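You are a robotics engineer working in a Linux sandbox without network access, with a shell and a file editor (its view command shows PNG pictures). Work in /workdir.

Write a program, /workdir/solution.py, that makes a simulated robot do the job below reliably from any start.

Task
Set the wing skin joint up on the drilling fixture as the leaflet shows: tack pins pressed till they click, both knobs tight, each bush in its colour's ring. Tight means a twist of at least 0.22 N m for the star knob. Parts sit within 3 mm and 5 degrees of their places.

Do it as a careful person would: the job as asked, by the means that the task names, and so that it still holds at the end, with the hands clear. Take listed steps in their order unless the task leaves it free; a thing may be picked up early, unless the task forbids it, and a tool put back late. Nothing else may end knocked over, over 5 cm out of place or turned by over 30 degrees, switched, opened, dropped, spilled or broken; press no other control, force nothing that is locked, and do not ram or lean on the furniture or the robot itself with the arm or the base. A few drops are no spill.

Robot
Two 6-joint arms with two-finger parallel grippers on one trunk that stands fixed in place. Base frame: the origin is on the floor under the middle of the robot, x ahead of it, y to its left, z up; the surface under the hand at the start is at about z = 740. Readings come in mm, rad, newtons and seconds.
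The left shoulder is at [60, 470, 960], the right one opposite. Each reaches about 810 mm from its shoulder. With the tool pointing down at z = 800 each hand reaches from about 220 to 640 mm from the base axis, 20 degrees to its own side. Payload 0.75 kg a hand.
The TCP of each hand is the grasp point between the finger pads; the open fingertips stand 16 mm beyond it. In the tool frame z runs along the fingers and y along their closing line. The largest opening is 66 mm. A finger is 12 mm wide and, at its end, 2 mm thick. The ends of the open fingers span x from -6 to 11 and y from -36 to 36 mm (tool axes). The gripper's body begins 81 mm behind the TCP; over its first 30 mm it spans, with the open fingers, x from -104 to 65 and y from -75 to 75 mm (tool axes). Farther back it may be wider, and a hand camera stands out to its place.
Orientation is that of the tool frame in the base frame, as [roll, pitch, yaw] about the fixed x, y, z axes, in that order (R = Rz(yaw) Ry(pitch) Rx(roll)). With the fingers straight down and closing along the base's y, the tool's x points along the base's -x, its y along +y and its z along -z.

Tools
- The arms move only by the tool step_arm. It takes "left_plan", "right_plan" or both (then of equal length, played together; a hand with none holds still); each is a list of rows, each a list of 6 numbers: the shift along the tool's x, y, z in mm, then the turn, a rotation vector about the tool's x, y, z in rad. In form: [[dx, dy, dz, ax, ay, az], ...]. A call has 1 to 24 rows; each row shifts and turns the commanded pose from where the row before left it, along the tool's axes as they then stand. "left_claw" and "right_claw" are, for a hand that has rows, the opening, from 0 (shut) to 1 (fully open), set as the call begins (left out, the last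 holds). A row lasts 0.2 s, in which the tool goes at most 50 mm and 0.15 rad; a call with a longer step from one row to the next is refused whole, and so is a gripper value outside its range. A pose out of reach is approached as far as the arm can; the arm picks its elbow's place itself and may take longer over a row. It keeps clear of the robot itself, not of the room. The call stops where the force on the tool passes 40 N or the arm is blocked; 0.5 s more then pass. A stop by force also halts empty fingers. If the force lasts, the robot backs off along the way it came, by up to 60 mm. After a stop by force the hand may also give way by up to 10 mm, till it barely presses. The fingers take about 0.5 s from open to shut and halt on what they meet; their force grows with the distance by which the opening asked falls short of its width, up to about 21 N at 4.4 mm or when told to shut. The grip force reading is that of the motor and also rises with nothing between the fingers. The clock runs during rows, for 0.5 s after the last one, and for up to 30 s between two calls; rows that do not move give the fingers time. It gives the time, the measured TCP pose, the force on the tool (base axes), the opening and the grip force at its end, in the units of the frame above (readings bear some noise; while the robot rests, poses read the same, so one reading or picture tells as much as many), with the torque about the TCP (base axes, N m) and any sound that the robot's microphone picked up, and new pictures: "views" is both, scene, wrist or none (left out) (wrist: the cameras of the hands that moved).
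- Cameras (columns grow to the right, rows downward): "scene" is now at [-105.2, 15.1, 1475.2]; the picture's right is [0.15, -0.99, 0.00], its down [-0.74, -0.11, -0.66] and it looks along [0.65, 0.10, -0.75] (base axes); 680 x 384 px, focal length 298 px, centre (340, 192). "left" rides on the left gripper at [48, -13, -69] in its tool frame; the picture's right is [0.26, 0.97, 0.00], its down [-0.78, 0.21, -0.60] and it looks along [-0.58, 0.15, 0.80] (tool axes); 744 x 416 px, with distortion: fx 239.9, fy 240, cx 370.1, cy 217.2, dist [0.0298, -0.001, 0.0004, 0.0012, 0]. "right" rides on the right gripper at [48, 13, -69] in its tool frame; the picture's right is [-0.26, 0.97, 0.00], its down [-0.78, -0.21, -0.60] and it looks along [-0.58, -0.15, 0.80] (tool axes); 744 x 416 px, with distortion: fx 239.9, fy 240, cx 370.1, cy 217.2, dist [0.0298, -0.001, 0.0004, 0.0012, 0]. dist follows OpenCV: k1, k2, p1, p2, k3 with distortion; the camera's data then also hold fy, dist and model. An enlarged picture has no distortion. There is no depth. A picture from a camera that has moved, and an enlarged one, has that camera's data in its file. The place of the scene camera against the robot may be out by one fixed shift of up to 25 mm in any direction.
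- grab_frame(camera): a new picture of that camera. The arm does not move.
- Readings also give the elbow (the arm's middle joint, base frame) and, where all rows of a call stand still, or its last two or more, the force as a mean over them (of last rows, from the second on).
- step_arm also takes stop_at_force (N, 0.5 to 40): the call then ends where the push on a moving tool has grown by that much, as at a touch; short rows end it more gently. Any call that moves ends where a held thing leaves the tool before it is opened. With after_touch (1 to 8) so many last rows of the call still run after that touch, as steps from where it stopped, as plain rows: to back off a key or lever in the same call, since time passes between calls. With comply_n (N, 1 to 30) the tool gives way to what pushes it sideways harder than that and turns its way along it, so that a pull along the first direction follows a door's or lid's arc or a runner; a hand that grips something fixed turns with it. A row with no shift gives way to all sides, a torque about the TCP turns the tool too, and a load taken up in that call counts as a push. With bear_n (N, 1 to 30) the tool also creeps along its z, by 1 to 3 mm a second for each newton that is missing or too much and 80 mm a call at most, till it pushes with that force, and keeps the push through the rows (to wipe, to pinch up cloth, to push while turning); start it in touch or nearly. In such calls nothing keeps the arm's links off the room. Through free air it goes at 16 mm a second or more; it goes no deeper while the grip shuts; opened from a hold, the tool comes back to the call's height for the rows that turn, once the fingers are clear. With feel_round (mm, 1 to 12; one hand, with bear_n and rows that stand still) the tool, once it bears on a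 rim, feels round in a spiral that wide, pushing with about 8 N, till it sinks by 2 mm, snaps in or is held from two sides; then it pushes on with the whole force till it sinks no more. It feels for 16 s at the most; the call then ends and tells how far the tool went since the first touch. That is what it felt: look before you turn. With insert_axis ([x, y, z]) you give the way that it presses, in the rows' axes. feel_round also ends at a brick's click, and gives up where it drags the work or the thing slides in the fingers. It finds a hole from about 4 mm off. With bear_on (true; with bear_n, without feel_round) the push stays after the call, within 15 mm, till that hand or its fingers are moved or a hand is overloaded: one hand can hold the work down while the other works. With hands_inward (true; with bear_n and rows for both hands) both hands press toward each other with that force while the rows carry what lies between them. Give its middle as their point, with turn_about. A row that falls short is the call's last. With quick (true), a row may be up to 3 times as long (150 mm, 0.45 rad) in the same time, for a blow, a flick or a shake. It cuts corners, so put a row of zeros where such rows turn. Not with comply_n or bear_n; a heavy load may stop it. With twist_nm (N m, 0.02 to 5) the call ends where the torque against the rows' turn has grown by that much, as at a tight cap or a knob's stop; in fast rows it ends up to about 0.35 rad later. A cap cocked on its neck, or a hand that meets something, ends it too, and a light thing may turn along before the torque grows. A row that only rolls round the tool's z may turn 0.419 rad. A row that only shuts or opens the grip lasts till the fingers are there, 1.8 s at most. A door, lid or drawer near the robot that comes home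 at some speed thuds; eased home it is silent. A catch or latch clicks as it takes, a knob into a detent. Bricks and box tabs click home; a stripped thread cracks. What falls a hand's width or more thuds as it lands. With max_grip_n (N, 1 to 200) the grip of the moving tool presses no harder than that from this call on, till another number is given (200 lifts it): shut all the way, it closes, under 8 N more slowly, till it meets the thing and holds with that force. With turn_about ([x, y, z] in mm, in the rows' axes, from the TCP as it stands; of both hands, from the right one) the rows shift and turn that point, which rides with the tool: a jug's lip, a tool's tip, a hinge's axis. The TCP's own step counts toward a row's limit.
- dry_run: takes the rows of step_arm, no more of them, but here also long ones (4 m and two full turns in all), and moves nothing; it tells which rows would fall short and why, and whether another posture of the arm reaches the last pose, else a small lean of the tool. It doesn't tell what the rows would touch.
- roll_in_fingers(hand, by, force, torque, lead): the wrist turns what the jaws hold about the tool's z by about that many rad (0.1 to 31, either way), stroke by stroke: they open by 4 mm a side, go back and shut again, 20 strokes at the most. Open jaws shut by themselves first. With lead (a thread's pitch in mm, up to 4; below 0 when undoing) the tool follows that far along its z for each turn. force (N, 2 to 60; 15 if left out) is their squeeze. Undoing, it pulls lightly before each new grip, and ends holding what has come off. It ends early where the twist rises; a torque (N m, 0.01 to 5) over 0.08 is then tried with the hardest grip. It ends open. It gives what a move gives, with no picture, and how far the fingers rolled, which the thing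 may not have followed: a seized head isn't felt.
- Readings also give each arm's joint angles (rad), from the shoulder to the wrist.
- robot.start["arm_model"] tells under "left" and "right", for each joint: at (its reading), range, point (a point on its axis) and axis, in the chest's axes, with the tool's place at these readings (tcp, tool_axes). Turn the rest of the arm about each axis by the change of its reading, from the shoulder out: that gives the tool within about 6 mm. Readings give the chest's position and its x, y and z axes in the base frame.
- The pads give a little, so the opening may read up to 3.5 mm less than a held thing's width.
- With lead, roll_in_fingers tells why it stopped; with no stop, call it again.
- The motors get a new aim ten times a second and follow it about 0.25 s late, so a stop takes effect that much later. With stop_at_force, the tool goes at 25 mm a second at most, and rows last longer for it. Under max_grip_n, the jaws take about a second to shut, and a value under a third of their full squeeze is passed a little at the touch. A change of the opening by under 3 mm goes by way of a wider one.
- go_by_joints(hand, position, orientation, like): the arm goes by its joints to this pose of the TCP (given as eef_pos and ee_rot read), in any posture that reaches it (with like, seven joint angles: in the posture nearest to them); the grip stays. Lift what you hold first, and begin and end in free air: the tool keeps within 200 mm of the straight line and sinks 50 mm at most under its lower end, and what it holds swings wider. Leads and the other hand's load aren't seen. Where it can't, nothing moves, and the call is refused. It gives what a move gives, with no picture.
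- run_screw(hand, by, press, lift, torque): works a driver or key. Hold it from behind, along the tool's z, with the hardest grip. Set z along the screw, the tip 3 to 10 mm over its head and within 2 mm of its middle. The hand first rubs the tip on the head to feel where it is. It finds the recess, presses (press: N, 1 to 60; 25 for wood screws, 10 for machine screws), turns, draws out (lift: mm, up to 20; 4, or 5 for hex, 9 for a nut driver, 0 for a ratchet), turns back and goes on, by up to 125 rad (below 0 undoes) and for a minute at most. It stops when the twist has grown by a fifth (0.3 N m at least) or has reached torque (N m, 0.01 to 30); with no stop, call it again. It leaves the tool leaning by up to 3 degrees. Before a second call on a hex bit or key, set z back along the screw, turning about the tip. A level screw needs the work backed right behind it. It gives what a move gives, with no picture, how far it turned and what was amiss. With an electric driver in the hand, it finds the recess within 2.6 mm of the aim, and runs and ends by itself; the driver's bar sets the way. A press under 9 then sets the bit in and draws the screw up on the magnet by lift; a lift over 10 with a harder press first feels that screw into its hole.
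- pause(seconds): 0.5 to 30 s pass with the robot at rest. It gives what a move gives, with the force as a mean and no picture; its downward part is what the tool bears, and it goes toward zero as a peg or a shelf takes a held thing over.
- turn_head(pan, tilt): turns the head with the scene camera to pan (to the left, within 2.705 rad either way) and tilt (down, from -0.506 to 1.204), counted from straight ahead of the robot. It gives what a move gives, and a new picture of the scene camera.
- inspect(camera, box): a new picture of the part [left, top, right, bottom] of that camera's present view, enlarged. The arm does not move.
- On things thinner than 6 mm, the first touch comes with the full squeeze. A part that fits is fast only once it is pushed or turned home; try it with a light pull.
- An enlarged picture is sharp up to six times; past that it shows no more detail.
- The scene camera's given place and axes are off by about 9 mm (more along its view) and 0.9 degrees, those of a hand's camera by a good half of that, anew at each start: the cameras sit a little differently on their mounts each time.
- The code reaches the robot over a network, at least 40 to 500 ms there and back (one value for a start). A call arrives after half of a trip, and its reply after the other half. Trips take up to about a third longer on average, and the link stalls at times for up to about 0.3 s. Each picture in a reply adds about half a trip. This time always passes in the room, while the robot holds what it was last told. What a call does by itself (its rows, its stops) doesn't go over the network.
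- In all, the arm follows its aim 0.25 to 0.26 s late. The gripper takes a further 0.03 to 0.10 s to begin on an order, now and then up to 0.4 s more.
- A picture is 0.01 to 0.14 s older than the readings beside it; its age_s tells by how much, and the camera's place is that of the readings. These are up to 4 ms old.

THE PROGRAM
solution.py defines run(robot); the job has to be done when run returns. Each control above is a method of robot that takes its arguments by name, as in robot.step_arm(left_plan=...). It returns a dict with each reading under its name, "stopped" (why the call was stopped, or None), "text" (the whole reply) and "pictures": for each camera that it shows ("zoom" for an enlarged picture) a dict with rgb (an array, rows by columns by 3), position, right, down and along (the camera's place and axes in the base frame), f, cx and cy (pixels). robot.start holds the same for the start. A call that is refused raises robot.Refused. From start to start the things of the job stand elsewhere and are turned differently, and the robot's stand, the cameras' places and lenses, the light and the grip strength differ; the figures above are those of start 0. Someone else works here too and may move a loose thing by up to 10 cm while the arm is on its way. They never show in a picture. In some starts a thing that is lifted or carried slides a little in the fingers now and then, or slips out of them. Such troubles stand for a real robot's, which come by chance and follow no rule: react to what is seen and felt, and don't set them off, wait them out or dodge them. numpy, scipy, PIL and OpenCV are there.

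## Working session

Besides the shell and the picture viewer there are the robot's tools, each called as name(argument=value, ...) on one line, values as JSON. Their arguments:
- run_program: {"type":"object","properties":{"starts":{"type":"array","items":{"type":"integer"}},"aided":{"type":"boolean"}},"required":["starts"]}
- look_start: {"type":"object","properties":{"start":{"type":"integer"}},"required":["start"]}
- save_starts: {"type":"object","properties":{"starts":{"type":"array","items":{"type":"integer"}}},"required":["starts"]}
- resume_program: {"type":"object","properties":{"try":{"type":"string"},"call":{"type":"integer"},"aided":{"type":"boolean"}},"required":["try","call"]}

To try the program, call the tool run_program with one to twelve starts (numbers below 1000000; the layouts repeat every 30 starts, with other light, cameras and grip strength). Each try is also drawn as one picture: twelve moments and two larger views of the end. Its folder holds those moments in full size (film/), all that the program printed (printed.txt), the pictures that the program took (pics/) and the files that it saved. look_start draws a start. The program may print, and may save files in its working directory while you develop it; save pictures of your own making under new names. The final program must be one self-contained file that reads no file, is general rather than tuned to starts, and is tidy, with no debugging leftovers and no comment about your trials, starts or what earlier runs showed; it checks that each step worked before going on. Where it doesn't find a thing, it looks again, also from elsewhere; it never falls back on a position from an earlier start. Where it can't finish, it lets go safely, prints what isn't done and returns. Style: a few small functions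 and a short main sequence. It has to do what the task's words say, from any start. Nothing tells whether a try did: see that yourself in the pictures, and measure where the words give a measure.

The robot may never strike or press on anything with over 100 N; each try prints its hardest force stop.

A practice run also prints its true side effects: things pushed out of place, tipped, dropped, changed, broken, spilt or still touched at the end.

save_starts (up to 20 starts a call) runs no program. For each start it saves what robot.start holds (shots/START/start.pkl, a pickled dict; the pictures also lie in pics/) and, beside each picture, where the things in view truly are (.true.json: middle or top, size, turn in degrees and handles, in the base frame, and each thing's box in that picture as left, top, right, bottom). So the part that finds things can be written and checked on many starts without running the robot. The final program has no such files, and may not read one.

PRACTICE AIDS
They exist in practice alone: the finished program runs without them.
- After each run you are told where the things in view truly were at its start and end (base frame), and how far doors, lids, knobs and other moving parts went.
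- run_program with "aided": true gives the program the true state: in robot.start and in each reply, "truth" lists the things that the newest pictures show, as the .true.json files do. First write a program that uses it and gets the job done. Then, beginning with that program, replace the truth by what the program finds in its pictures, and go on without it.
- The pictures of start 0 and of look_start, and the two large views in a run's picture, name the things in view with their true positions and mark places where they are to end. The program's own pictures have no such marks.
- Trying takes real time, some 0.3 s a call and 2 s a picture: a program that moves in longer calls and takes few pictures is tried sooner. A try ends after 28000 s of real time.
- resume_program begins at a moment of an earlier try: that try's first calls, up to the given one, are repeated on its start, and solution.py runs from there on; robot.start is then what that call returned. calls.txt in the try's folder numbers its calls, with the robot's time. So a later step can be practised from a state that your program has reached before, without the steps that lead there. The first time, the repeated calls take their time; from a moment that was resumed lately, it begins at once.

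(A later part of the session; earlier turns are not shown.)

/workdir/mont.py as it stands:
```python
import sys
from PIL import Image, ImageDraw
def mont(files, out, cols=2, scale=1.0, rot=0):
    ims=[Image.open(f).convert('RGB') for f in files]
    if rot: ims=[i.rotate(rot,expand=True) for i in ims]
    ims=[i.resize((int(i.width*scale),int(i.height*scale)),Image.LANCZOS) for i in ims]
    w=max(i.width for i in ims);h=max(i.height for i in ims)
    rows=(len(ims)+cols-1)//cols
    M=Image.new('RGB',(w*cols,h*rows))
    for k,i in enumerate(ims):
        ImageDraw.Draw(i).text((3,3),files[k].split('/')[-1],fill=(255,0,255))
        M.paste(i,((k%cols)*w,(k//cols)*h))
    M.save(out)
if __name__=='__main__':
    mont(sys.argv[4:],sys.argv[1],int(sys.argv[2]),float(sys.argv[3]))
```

View /workdir/tmp/a.png

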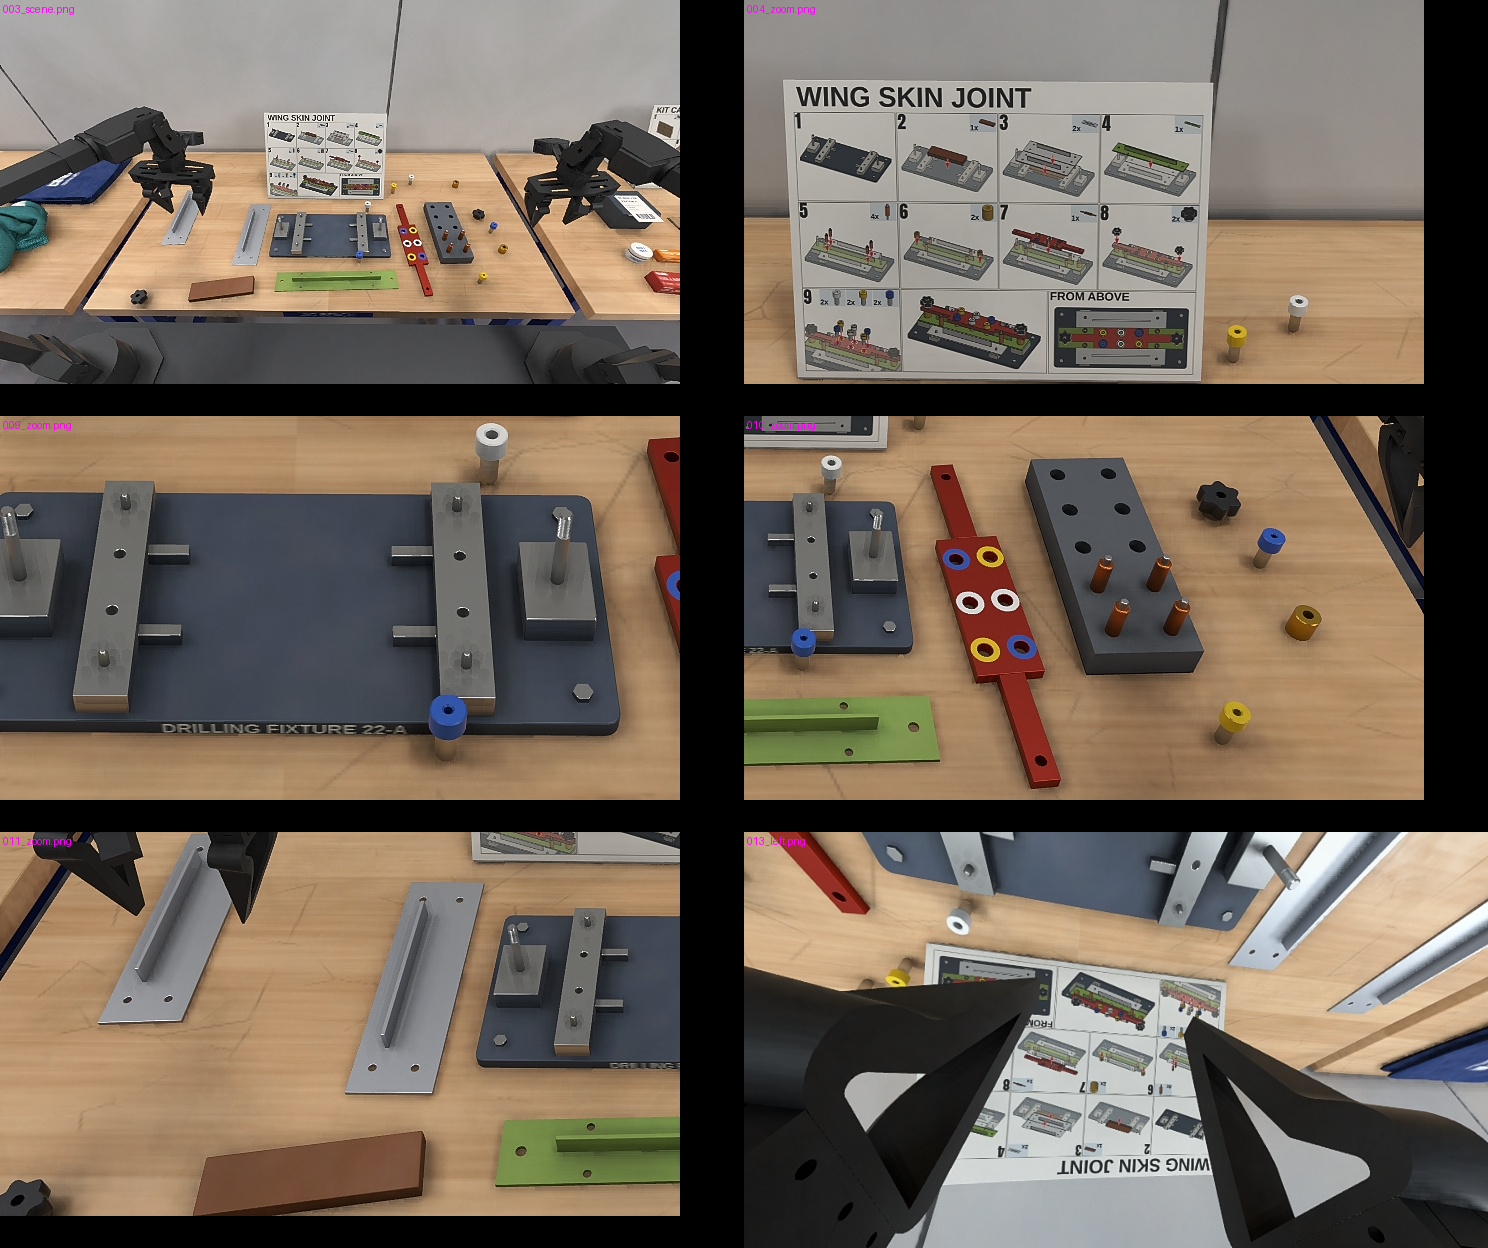

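View /workdir/tmp/b.png

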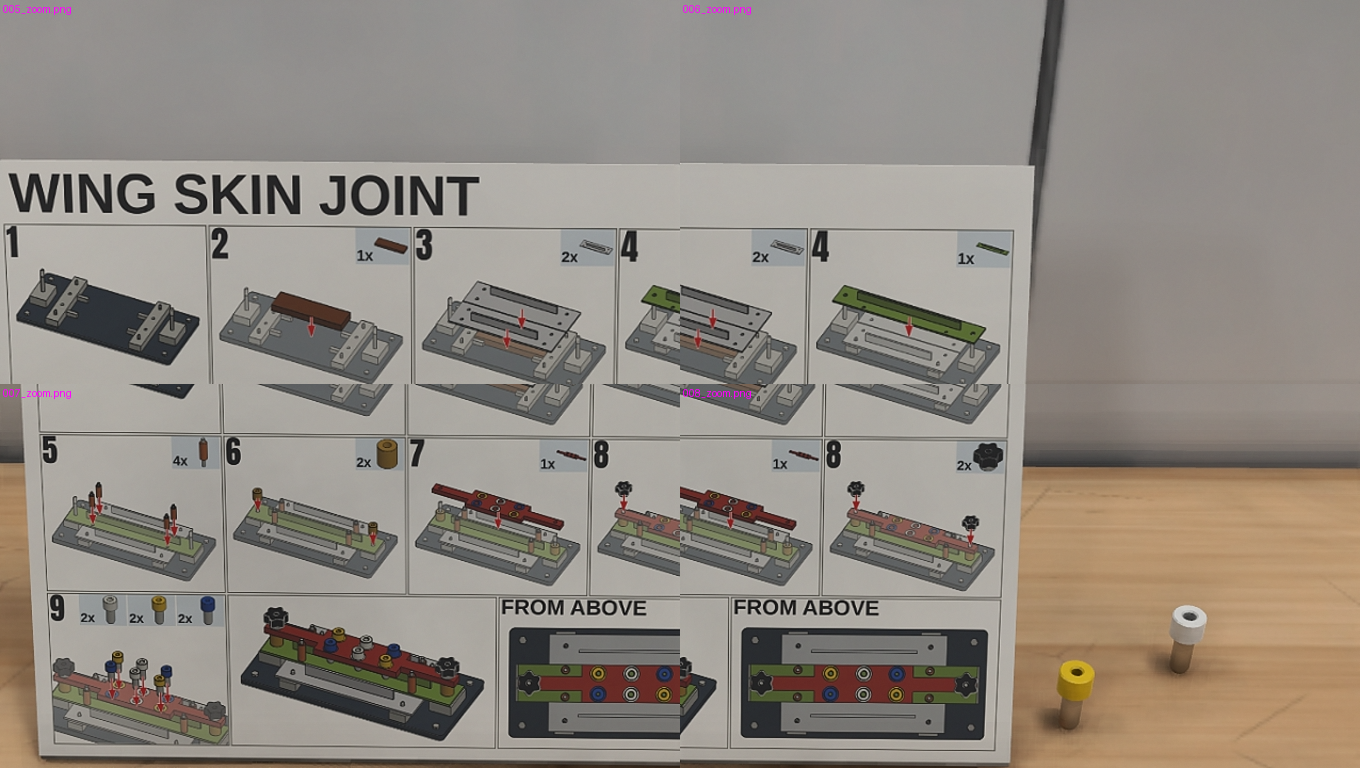

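```bash
cd /workdir; P=runs/003_start0/pics; python3 -c "
from mont import mont
P='$P'
mont([f'{P}/{i:03d}_zoom.png' for i in (22,18,15,23,19,16)],'tmp/a.png',2,1,180)
mont([f'shots/{i}/pics/000_scene.png' for i in range(2,10)],'tmp/b.png',2,1)
"
python3 - <<'EOF'
import json
for i in range(20):
    d=json.load(open(f'/workdir/shots/{i}/pics/000_scene.true.json'))
    print(i, '; '.join(f"{t['name'].split()[0][:4]}{t['name'].split()[-1][:2]} {t['centre'][0]:.0f},{t['centre'][1]:.0f}"+(f"@{t['yaw']:.0f}" if t['size'][0]>100 else '') for t in d['things']), set(t['foot_top_z'][0] for t in d['things']))
print({t['name']:t['size'] for t in d['things']})
EOF
```

```text
0 backbo 307,333@-81; skinpa 512,294@0; skinpa 584,542@3; primst 338,18@-88; drilba 464,-216@-174; bluebu 403,-48; bluebu 518,-480; yellbu 703,-184; yellbu 336,-385; whitbu 608,-83; whitbu 752,-257; brassp 443,-489; brassp 741,-426; copppi 419,-310; copppi 420,-360; copppi 465,-309 {754.0, 740.0}
1 backbo 328,390@-86; skinpa 564,279@4; skinpa 508,394@-2; primst 337,45@-79; drilba 453,-220@-1; bluebu 635,-478; bluebu 448,-430; yellbu 659,-132; yellbu 693,-401; whitbu 340,-324; whitbu 565,-151; brassp 298,-372; brassp 296,-459; copppi 423,-320; copppi 423,-370; copppi 469,-320 {754.0, 740.0}
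2 backbo 270,431@88; skinpa 436,269@-5; skinpa 452,398@0; primst 291,-38@-75; drilba 414,-270@0; bluebu 582,-101; bluebu 514,-202; yellbu 469,-326; yellbu 603,-146; whitbu 626,-472; whitbu 704,-329; brassp 360,-614; brassp 306,-387; copppi 373,-370; copppi 373,-420; copppi 419,-370 {754.0, 740.0}
3 backbo 316,325@-87; skinpa 525,303@154; skinpa 595,546@1; primst 312,43@-85; drilba 466,-216@0; bluebu 575,-476; bluebu 369,-277; yellbu 685,-168; yellbu 708,-374; whitbu 284,-359; whitbu 590,-156; brassp 403,-69; brassp 282,-277; copppi 423,-320; copppi 423,-370; copppi 469,-320 {754.0, 740.0}
4 backbo 352,341@-96; skinpa 581,358@169; skinpa 483,539@-180; primst 349,30@-102; drilba 471,-199@1; bluebu 340,-285; bluebu 623,-25; yellbu 297,-348; yellbu 739,-287; whitbu 386,-298; whitbu 537,-475; brassp 393,-437; brassp 380,-358; copppi 449,-323; copppi 448,-373; copppi 495,-324 {754.0, 740.0}
5 backbo 377,367@-72; skinpa 573,306@3; skinpa 587,440@-8; primst 344,64@-81; drilba 450,-197@5; bluebu 297,-421; bluebu 640,-124; yellbu 534,-277; yellbu 631,-278; whitbu 675,-317; whitbu 757,-346; brassp 429,-486; brassp 609,-456; copppi 423,-320; copppi 423,-370; copppi 469,-320 {754.0, 740.0}
6 backbo 304,280@-91; skinpa 493,229@3; skinpa 687,379@-169; primst 365,-33@-92; drilba 451,-312@-179; bluebu 572,-519; bluebu 401,-402; yellbu 339,-474; yellbu 711,-282; whitbu 606,-136; whitbu 595,-565; brassp 410,-598; brassp 280,-220; copppi 477,-417; copppi 479,-467; copppi 523,-416 {754.0, 740.0}
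7 backbo 316,352@-90; skinpa 497,288@1; skinpa 532,514@135; primst 354,46@83; drilba 467,-195@0; bluebu 553,-259; bluebu 620,-11; yellbu 431,-509; yellbu 653,-333; whitbu 674,-261; whitbu 617,-105; brassp 303,-316; brassp 679,-155; copppi 397,-326; copppi 398,-376; copppi 443,-325 {754.0, 740.0}
8 backbo 267,414@101; skinpa 485,362@7; skinpa 513,581@-114; primst 288,115@-91; drilba 442,-140@2; bluebu 399,-381; bluebu 710,-247; yellbu 567,15; yellbu 620,-304; whitbu 681,-140; whitbu 268,-430; brassp 648,-366; brassp 585,-216; copppi 361,-270; copppi 360,-320; copppi 407,-271 {754.0, 740.0}
9 backbo 315,237@97; skinpa 516,194@-2; skinpa 621,409@-21; primst 339,-51@-85; drilba 495,-289@4; bluebu 738,-339; bluebu 443,-359; yellbu 736,-295; yellbu 599,-543; whitbu 644,-178; whitbu 287,-391; brassp 362,-442; brassp 382,-531; copppi 423,-420; copppi 423,-470; copppi 469,-420 {754.0, 740.0}
10 backbo 323,248@-87; skinpa 499,225@9; skinpa 482,443@-76; primst 324,-41@-90; drilba 466,-266@0; bluebu 592,8; bluebu 398,-505; yellbu 478,-199; yellbu 494,-501; whitbu 393,-95; whitbu 707,-279; brassp 302,-370; brassp 667,-151; copppi 479,-359; copppi 482,-409; copppi 525,-356 {737.0, 754.0, 740.0}
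11 backbo 301,354@-90; skinpa 471,302@0; skinpa 549,422@179; primst 299,46@99; drilba 379,-199@-2; bluebu 326,-506; bluebu 598,-127; yellbu 326,-417; yellbu 720,-278; whitbu 633,-180; whitbu 541,-71; brassp 301,-339; brassp 685,-323; copppi 374,-307; copppi 380,-357; copppi 420,-302 {754.0, 740.0}
12 backbo 296,386@-90; skinpa 616,327@-15; skinpa 445,562@67; primst 376,116@-91; drilba 458,-130@-1; bluebu 481,-191; bluebu 785,-336; yellbu 564,-223; yellbu 332,-223; whitbu 342,-411; whitbu 554,-441; brassp 289,-217; brassp 288,-360; copppi 430,-279; copppi 429,-329; copppi 476,-281 {754.0, 740.0}
13 backbo 369,347@-84; skinpa 583,398@6; skinpa 532,578@140; primst 357,66@-84; drilba 466,-166@0; bluebu 740,-407; bluebu 340,-428; yellbu 387,-439; yellbu 605,-408; whitbu 383,-510; whitbu 482,-103; brassp 392,-249; brassp 341,-233; copppi 452,-246; copppi 446,-296; copppi 498,-253 {754.0, 740.0}
14 backbo 318,344@-91; skinpa 497,308@-179; skinpa 498,457@5; primst 374,33@-89; drilba 522,-219@0; bluebu 367,-324; bluebu 385,-403; yellbu 597,-101; yellbu 450,-410; whitbu 501,-488; whitbu 325,-400; brassp 341,-508; brassp 317,-331; copppi 448,-318; copppi 449,-368; copppi 494,-317 {754.0, 740.0}
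15 backbo 294,329@-79; skinpa 504,268@0; skinpa 551,513@-71; primst 358,22@-87; drilba 453,-201@1; bluebu 347,-352; bluebu 623,-100; yellbu 309,-262; yellbu 689,-373; whitbu 660,-421; whitbu 358,-269; brassp 369,-442; brassp 370,-530; copppi 444,-292; copppi 444,-342; copppi 490,-292 {754.0, 740.0}
16 backbo 387,272@-100; skinpa 600,219@178; skinpa 586,449@105; primst 405,-33@-88; drilba 529,-288@-1; bluebu 677,-76; bluebu 401,-443; yellbu 449,-506; yellbu 537,-204; whitbu 554,-485; whitbu 384,-369; brassp 337,-76; brassp 339,-380; copppi 458,-367; copppi 458,-417; copppi 504,-367 {754.0, 740.0}
17 backbo 317,411@-83; skinpa 526,331@0; skinpa 517,571@-146; primst 340,96@-101; drilba 498,-145@-4; bluebu 416,-453; bluebu 623,-413; yellbu 559,-215; yellbu 349,-271; whitbu 350,-229; whitbu 308,-366; brassp 397,-392; brassp 346,-322; copppi 423,-270; copppi 423,-320; copppi 469,-270 {754.0, 740.0}
18 backbo 321,335@-74; skinpa 536,229@1; skinpa 568,364@0; primst 335,-4@-86; drilba 466,-266@0; bluebu 347,-381; bluebu 473,-526; yellbu 500,-336; yellbu 366,-487; whitbu 644,-134; whitbu 521,-485; brassp 282,-386; brassp 367,-326; copppi 423,-370; copppi 423,-420; copppi 469,-370 {754.0, 740.0}
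19 backbo 309,337@90; skinpa 521,267@0; skinpa 404,451@-97; primst 366,20@-84; drilba 534,-229@1; bluebu 568,-489; bluebu 744,-308; yellbu 520,-479; yellbu 711,-412; whitbu 511,-410; whitbu 426,-489; brassp 288,52; brassp 326,-241; copppi 423,-320; copppi 423,-370; copppi 469,-320 {754.0, 740.0}
{'backing board': [169.0, 50.0, 16.0], 'skin panel': [250.0, 75.0, 24.0], 'primed splice stringer': [344.0, 58.0, 24.0], 'drill jig bar': [344.0, 58.0, 12.0], 'blue slip bush': [20.0, 20.0, 42.0], 'yellow slip bush': [20.0, 20.0, 42.0], 'white slip bush': [20.0, 20.0, 42.0], 'brass spacer': [22.0, 22.0, 24.0], 'copper tack pin': [13.0, 13.0, 60.0]}
```

View /workdir/tmp/a.png

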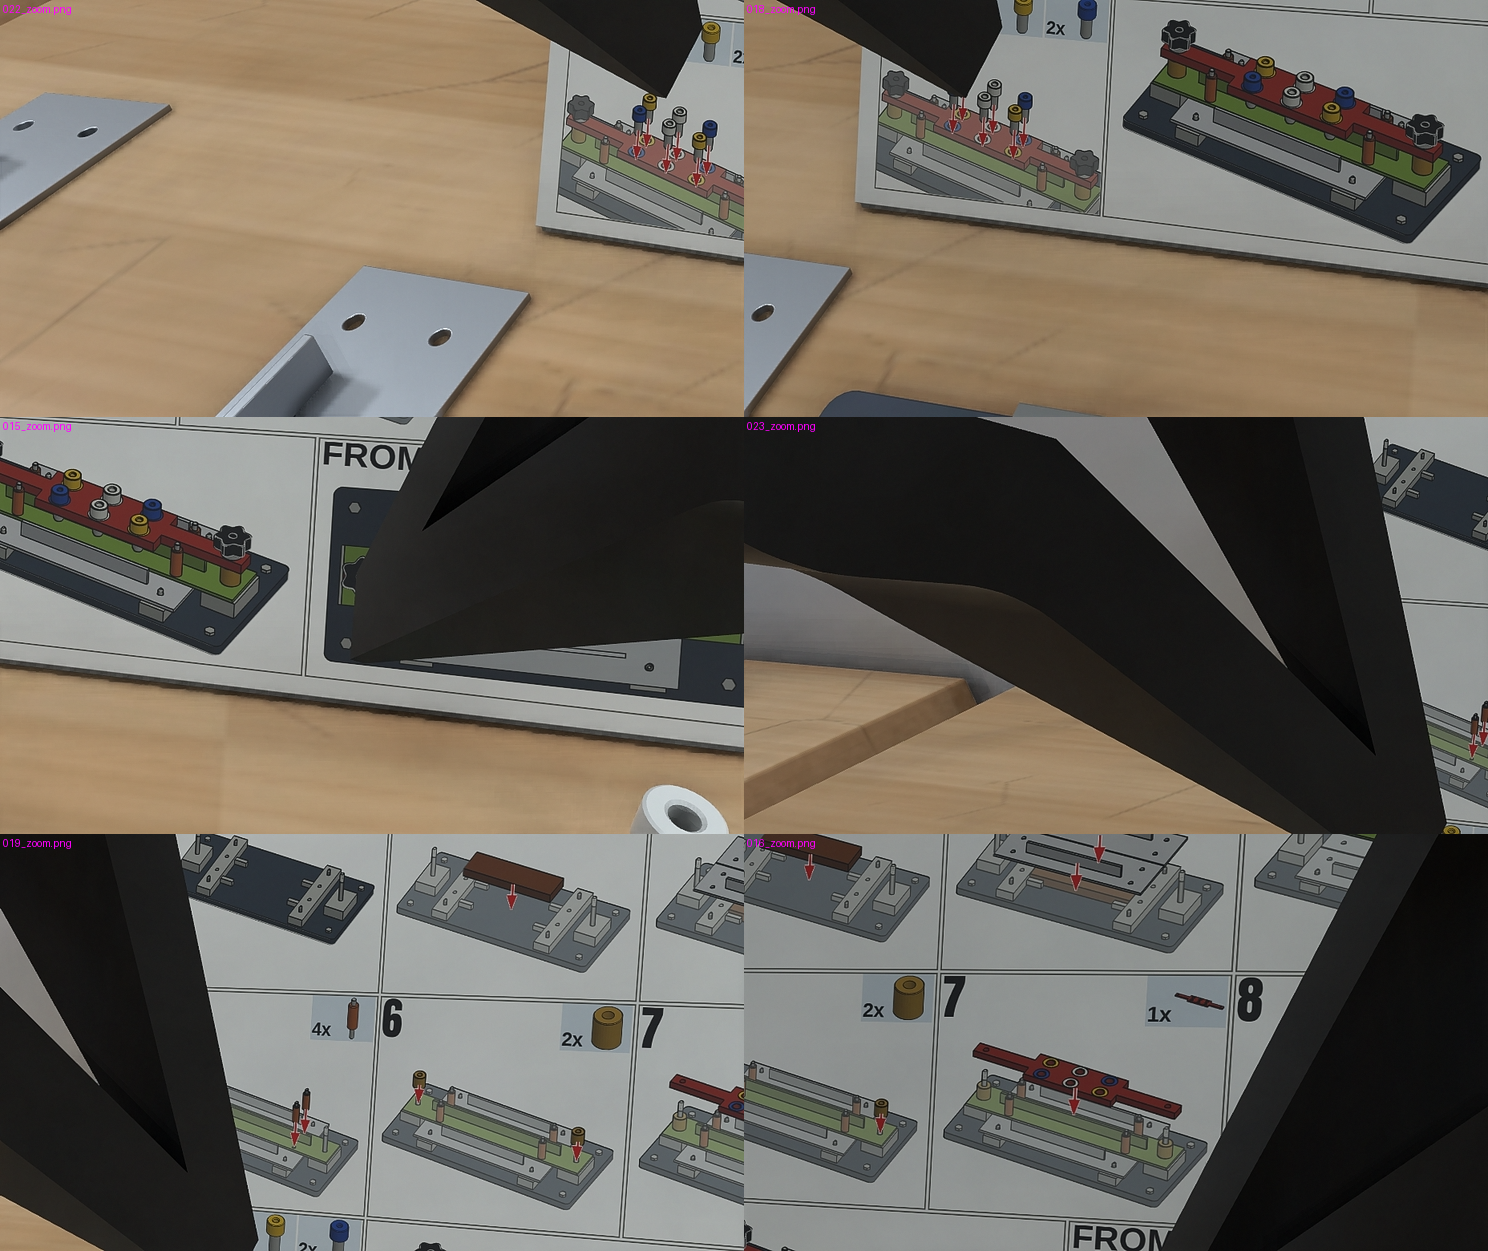

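View /workdir/tmp/b.png

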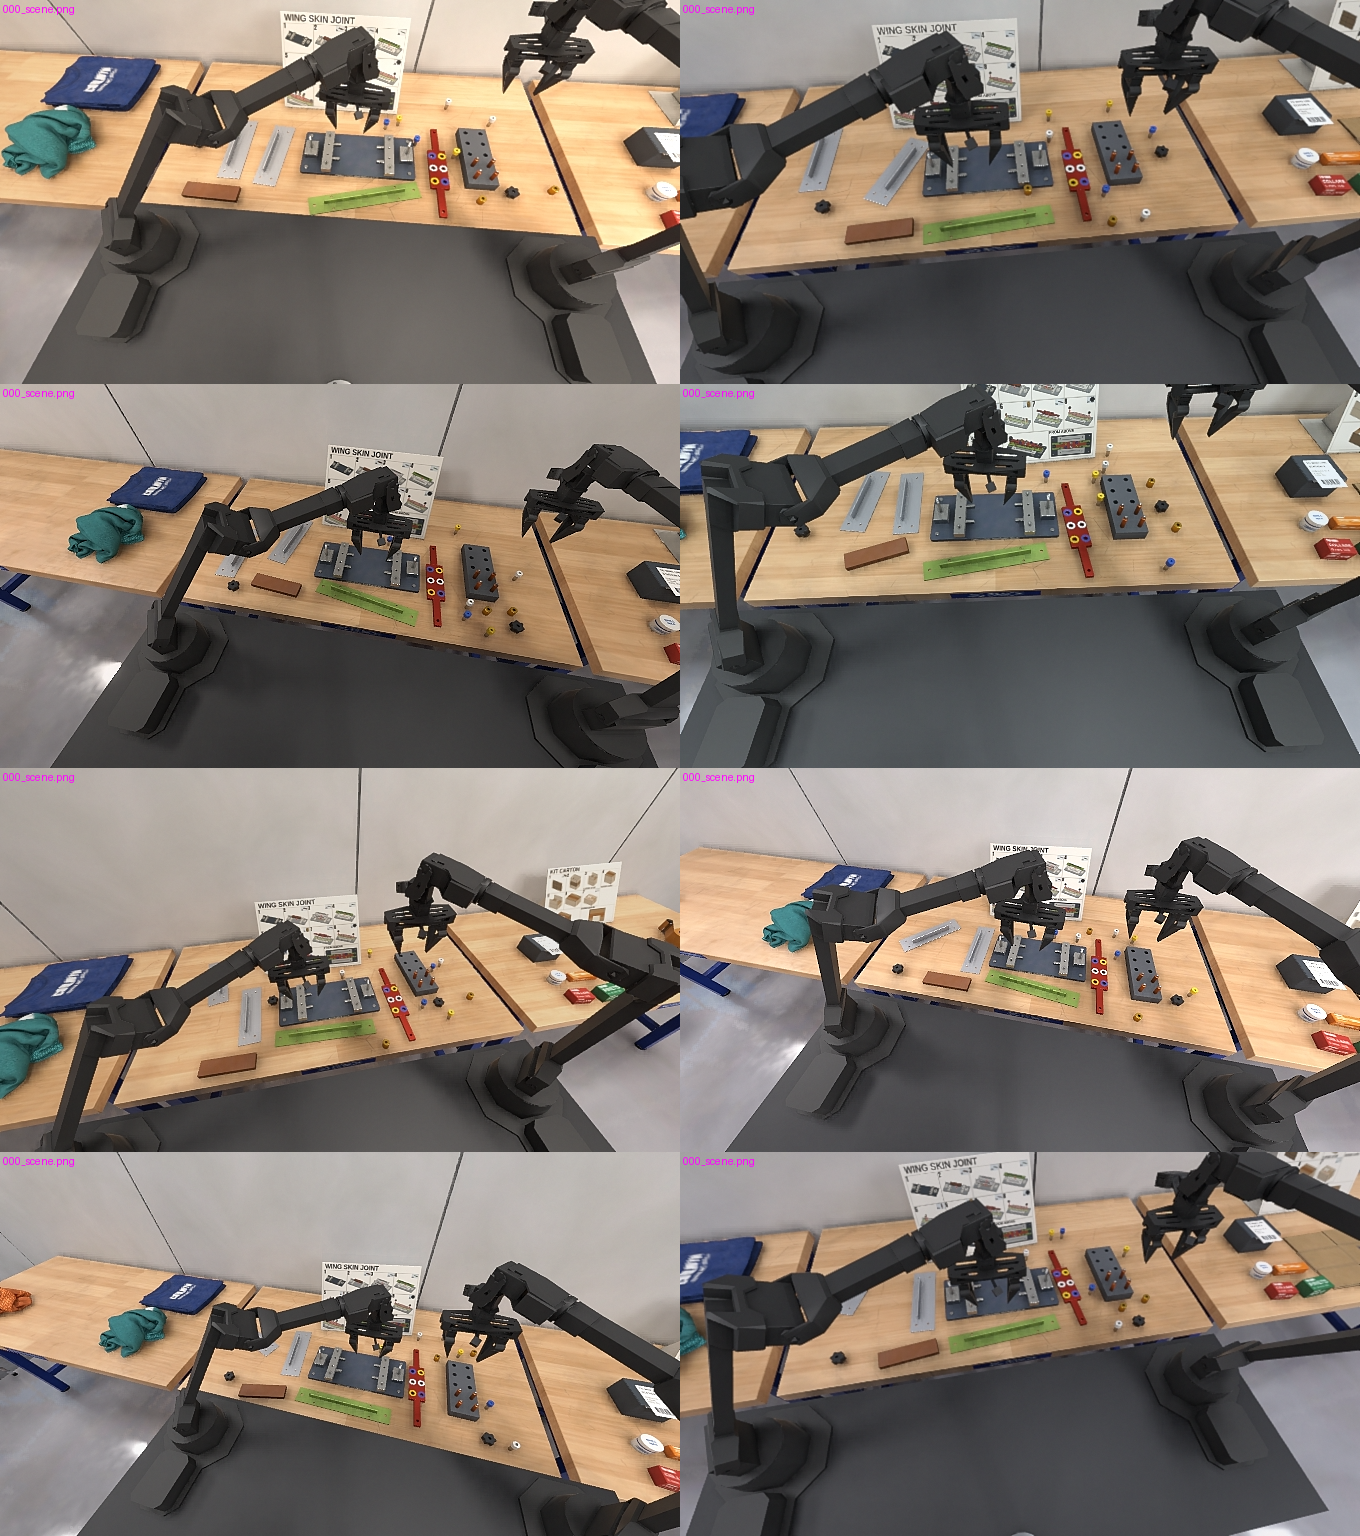

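```bash
cd /workdir; python3 - <<'EOF'
import pickle, numpy as np
for i in range(20):
    s=pickle.load(open(f'shots/{i}/start.pkl','rb'))
    p=s['pictures']
    print(i, p['scene']['position'], p['scene']['f'], p['scene']['rgb'].shape, p['scene']['cx'], s['head pan, tilt'], '|', p['left']['f'], p['left']['cx'],p['left']['cy'], p['left']['dist'][:2], p['right']['f'], s['left_eef_pos'], s['right_eef_pos'], s['chest position'])
from scipy.spatial.transform import Rotation as R
for i in range(4):
  s=pickle.load(open(f'shots/{i}/start.pkl','rb'))
  for side in ('left','right'):
    p=s['pictures'][side]; Rt=R.from_euler('xyz',s[side+'_ee_rot']).as_matrix()
    print(side, (Rt.T@(p['position']-s[side+'_eef_pos'])).round(1), (Rt.T@p['right']).round(3),(Rt.T@p['along']).round(3))
EOF
cat > solution.py <<'EOF'
import numpy as np, pickle, os, sys, time
from scipy.spatial.transform import Rotation as Rot

def run(robot):
    st = robot.start
    print(os.getcwd(), os.path.exists('/workdir/mont.py'), os.cpu_count(), time.time())
    def plan(side, p, R, n):
        p0 = np.array(st[side+'_eef_pos']); R0 = Rot.from_euler('xyz', st[side+'_ee_rot'])
        rv = (R0.inv()*R).as_rotvec()/n
        rows=[]; Rc=R0
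        for i in range(n):
            rows.append(list(Rc.inv().apply((p-p0)/n))+list(rv)); Rc=Rc*Rot.from_rotvec(rv)
        return rows
    D = Rot.from_euler('xyz',[np.pi,0,np.pi])
    st = robot.step_arm(left_plan=plan('left',np.array([380,470,1080.]),D,14), right_plan=plan('right',np.array([380,-470,1080.]),D,14))
    st = robot.step_arm(left_plan=plan('left',np.array([150,780,1080.]),Rot.from_euler('z',1.2)*D,14), right_plan=plan('right',np.array([150,-780,1080.]),Rot.from_euler('z',-1.2)*D,14))
    r = robot.turn_head(pan=0, tilt=0.88)
    c = r['pictures']['scene']
    def box(lo,hi):
        P=np.array([[x,y,z] for x in (lo[0],hi[0]) for y in (lo[1],hi[1]) for z in (740,790)])-c['position']
        u=c['cx']+c['f']*(P@c['right'])/(P@c['along']); v=c['cy']+c['f']*(P@c['down'])/(P@c['along'])
        return [max(0,int(u.min())),max(0,int(v.min())),min(680,int(u.max())),min(384,int(v.max()))]
    for lo,hi in (((240,100),(800,680)),((240,-660),(800,-80)),((340,-280),(640,320))):
        robot.inspect(camera='scene', box=box(lo,hi))
    print(time.time())
EOF
```

```text
0 [-105.2   15.1 1475.2] 298.4 (384, 680, 3) 340.0 [0.147, 0.853] | 239.9 370.1 217.2 [ 0.0298 -0.001 ] 239.9 [350.6, 35.3, 984.8] [331.0, -254.6, 1058.8] [0.0, 0.2, 960.0]
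1 [ -96.8   -1.5 1485.7] 276.7 (384, 680, 3) 340.0 [-0.014, 0.754] | 239.9 370.1 217.2 [ 0.0298 -0.001 ] 239.9 [350.1, 42.5, 984.6] [446.7, -352.8, 1023.2] [-0.1, -0.1, 960.0]
2 [-119.5    8.1 1458.9] 269.2 (384, 680, 3) 340.0 [0.093, 1.025] | 239.9 370.1 217.2 [ 0.0298 -0.001 ] 239.9 [352.0, 16.0, 984.1] [423.1, -359.1, 1064.0] [0.1, 0.1, 960.0]
3 [-113.5   -8.6 1464.7] 319.1 (384, 680, 3) 340.0 [-0.091, 0.958] | 239.9 370.1 217.2 [ 0.0298 -0.001 ] 239.9 [285.6, 47.6, 1040.0] [337.6, -286.9, 1084.0] [-0.1, 0.0, 959.8]
4 [-111.9   18.  1468. ] 261.7 (384, 680, 3) 340.0 [0.187, 0.925] | 239.9 370.1 217.2 [ 0.0298 -0.001 ] 239.9 [351.7, 23.2, 984.1] [459.5, -380.6, 1019.9] [-0.0, 0.1, 960.0]
5 [-121.7   -4.8 1456.7] 310.6 (384, 680, 3) 340.0 [-0.058, 1.049] | 239.9 370.1 217.2 [ 0.0298 -0.001 ] 239.9 [350.1, 43.9, 984.9] [379.8, -346.8, 1105.1] [0.0, -0.2, 960.0]
6 [ -97.7  -18.3 1486.7] 247.5 (384, 680, 3) 340.0 [-0.166, 0.745] | 239.9 370.1 217.2 [ 0.0298 -0.001 ] 239.9 [351.8, 19.9, 984.5] [324.9, -264.1, 1117.6] [-0.3, 0.1, 960.1]
7 [-110.5   20.4 1470. ] 237.3 (384, 680, 3) 340.0 [0.208, 0.904] | 239.9 370.1 217.2 [ 0.0298 -0.001 ] 239.9 [283.0, 60.0, 1053.6] [358.7, -214.6, 1064.9] [0.1, 0.1, 960.0]
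8 [-105.    26.3 1478.6] 233.3 (384, 680, 3) 340.0 [0.251, 0.82] | 239.9 370.1 217.2 [ 0.0298 -0.001 ] 239.9 [349.2, 50.6, 984.9] [311.3, -167.7, 1079.5] [0.2, -0.1, 960.0]
9 [-123.3  -15.1 1456.5] 272.0 (384, 680, 3) 340.0 [-0.18, 1.052] | 239.9 370.1 217.2 [ 0.0298 -0.001 ] 239.9 [287.8, -10.9, 984.6] [300.5, -416.9, 1028.7] [-0.1, 0.1, 960.0]
10 [-117.2   15.4 1462. ] 284.5 (384, 680, 3) 340.0 [0.169, 0.99] | 239.9 370.1 217.2 [ 0.0298 -0.001 ] 239.9 [288.0, -6.8, 984.7] [363.4, -370.1, 1025.1] [-0.1, -0.0, 960.1]
11 [-108.    -6.4 1470.7] 306.7 (384, 680, 3) 340.0 [-0.065, 0.897] | 239.9 370.1 217.2 [ 0.0298 -0.001 ] 239.9 [343.7, 79.9, 1017.3] [344.4, -236.6, 1081.5] [0.1, -0.1, 960.0]
12 [-133.3   16.  1448.8] 232.6 (384, 680, 3) 340.0 [0.215, 1.147] | 239.9 370.1 217.2 [ 0.0298 -0.001 ] 239.9 [347.8, 58.3, 984.9] [432.2, -364.8, 1037.7] [0.1, -0.1, 959.9]
13 [-104.2   12.  1475.9] 266.6 (384, 680, 3) 340.0 [0.117, 0.846] | 239.9 370.1 217.2 [ 0.0298 -0.001 ] 239.9 [345.9, 69.1, 985.1] [405.4, -261.6, 1030.6] [0.0, -0.0, 959.9]
14 [-107.7   -2.9 1470.8] 257.5 (384, 680, 3) 340.0 [-0.03, 0.895] | 239.9 370.1 217.2 [ 0.0298 -0.001 ] 239.9 [352.2, 1.1, 983.4] [391.7, -343.6, 1107.9] [-0.1, -0.1, 960.1]
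15 [-120.4   13.7 1458.7] 260.2 (384, 680, 3) 340.0 [0.157, 1.026] | 239.9 370.1 217.2 [ 0.0298 -0.001 ] 239.9 [352.3, 16.5, 984.4] [334.6, -350.8, 1115.8] [0.0, -0.0, 959.9]
16 [ -93.5  -10.9 1492.1] 264.4 (384, 680, 3) 340.0 [-0.096, 0.696] | 239.9 370.1 217.2 [ 0.0298 -0.001 ] 239.9 [352.2, 14.5, 984.1] [330.2, -256.7, 1109.7] [-0.1, -0.1, 960.3]
17 [-9.7100e+01  1.4000e+00  1.4851e+03] 274.0 (384, 680, 3) 340.0 [0.012, 0.759] | 239.9 370.1 217.2 [ 0.0298 -0.001 ] 239.9 [341.5, 88.9, 986.1] [331.6, -255.1, 1076.2] [-0.1, 0.1, 960.0]
18 [-113.7   -3.7 1464.3] 229.6 (384, 680, 3) 340.0 [-0.04, 0.963] | 239.9 370.1 217.2 [ 0.0298 -0.001 ] 239.9 [288.3, -9.0, 984.0] [308.9, -341.6, 1076.0] [0.1, -0.1, 960.1]
19 [-130.2   22.6 1452.3] 230.5 (384, 680, 3) 340.0 [0.286, 1.101] | 239.9 370.1 217.2 [ 0.0298 -0.001 ] 239.9 [352.3, 7.4, 984.6] [402.9, -310.8, 1035.3] [-0.1, 0.0, 959.9]
left [ 48.1 -12.6 -69.1] [ 0.254  0.967 -0.001] [-0.578  0.153  0.802]
right [ 46.9  13.  -69.4] [-0.256  0.967 -0.   ] [-0.576 -0.152  0.803]
left [ 47.8 -12.7 -69. ] [0.256 0.967 0.   ] [-0.577  0.153  0.802]
right [ 48.7  12.5 -69.3] [-0.255  0.967 -0.   ] [-0.578 -0.152  0.801]
left [ 47.6 -12.8 -69. ] [0.255 0.967 0.   ] [-0.577  0.152  0.803]
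right [ 48.4  11.7 -69.3] [-0.257  0.967  0.001] [-0.577 -0.154  0.802]
left [ 48.  -12.4 -69.6] [0.254 0.967 0.001] [-0.578  0.151  0.802]
right [ 47.9  13.8 -69.5] [-0.258  0.966  0.   ] [-0.577 -0.154  0.802]
```

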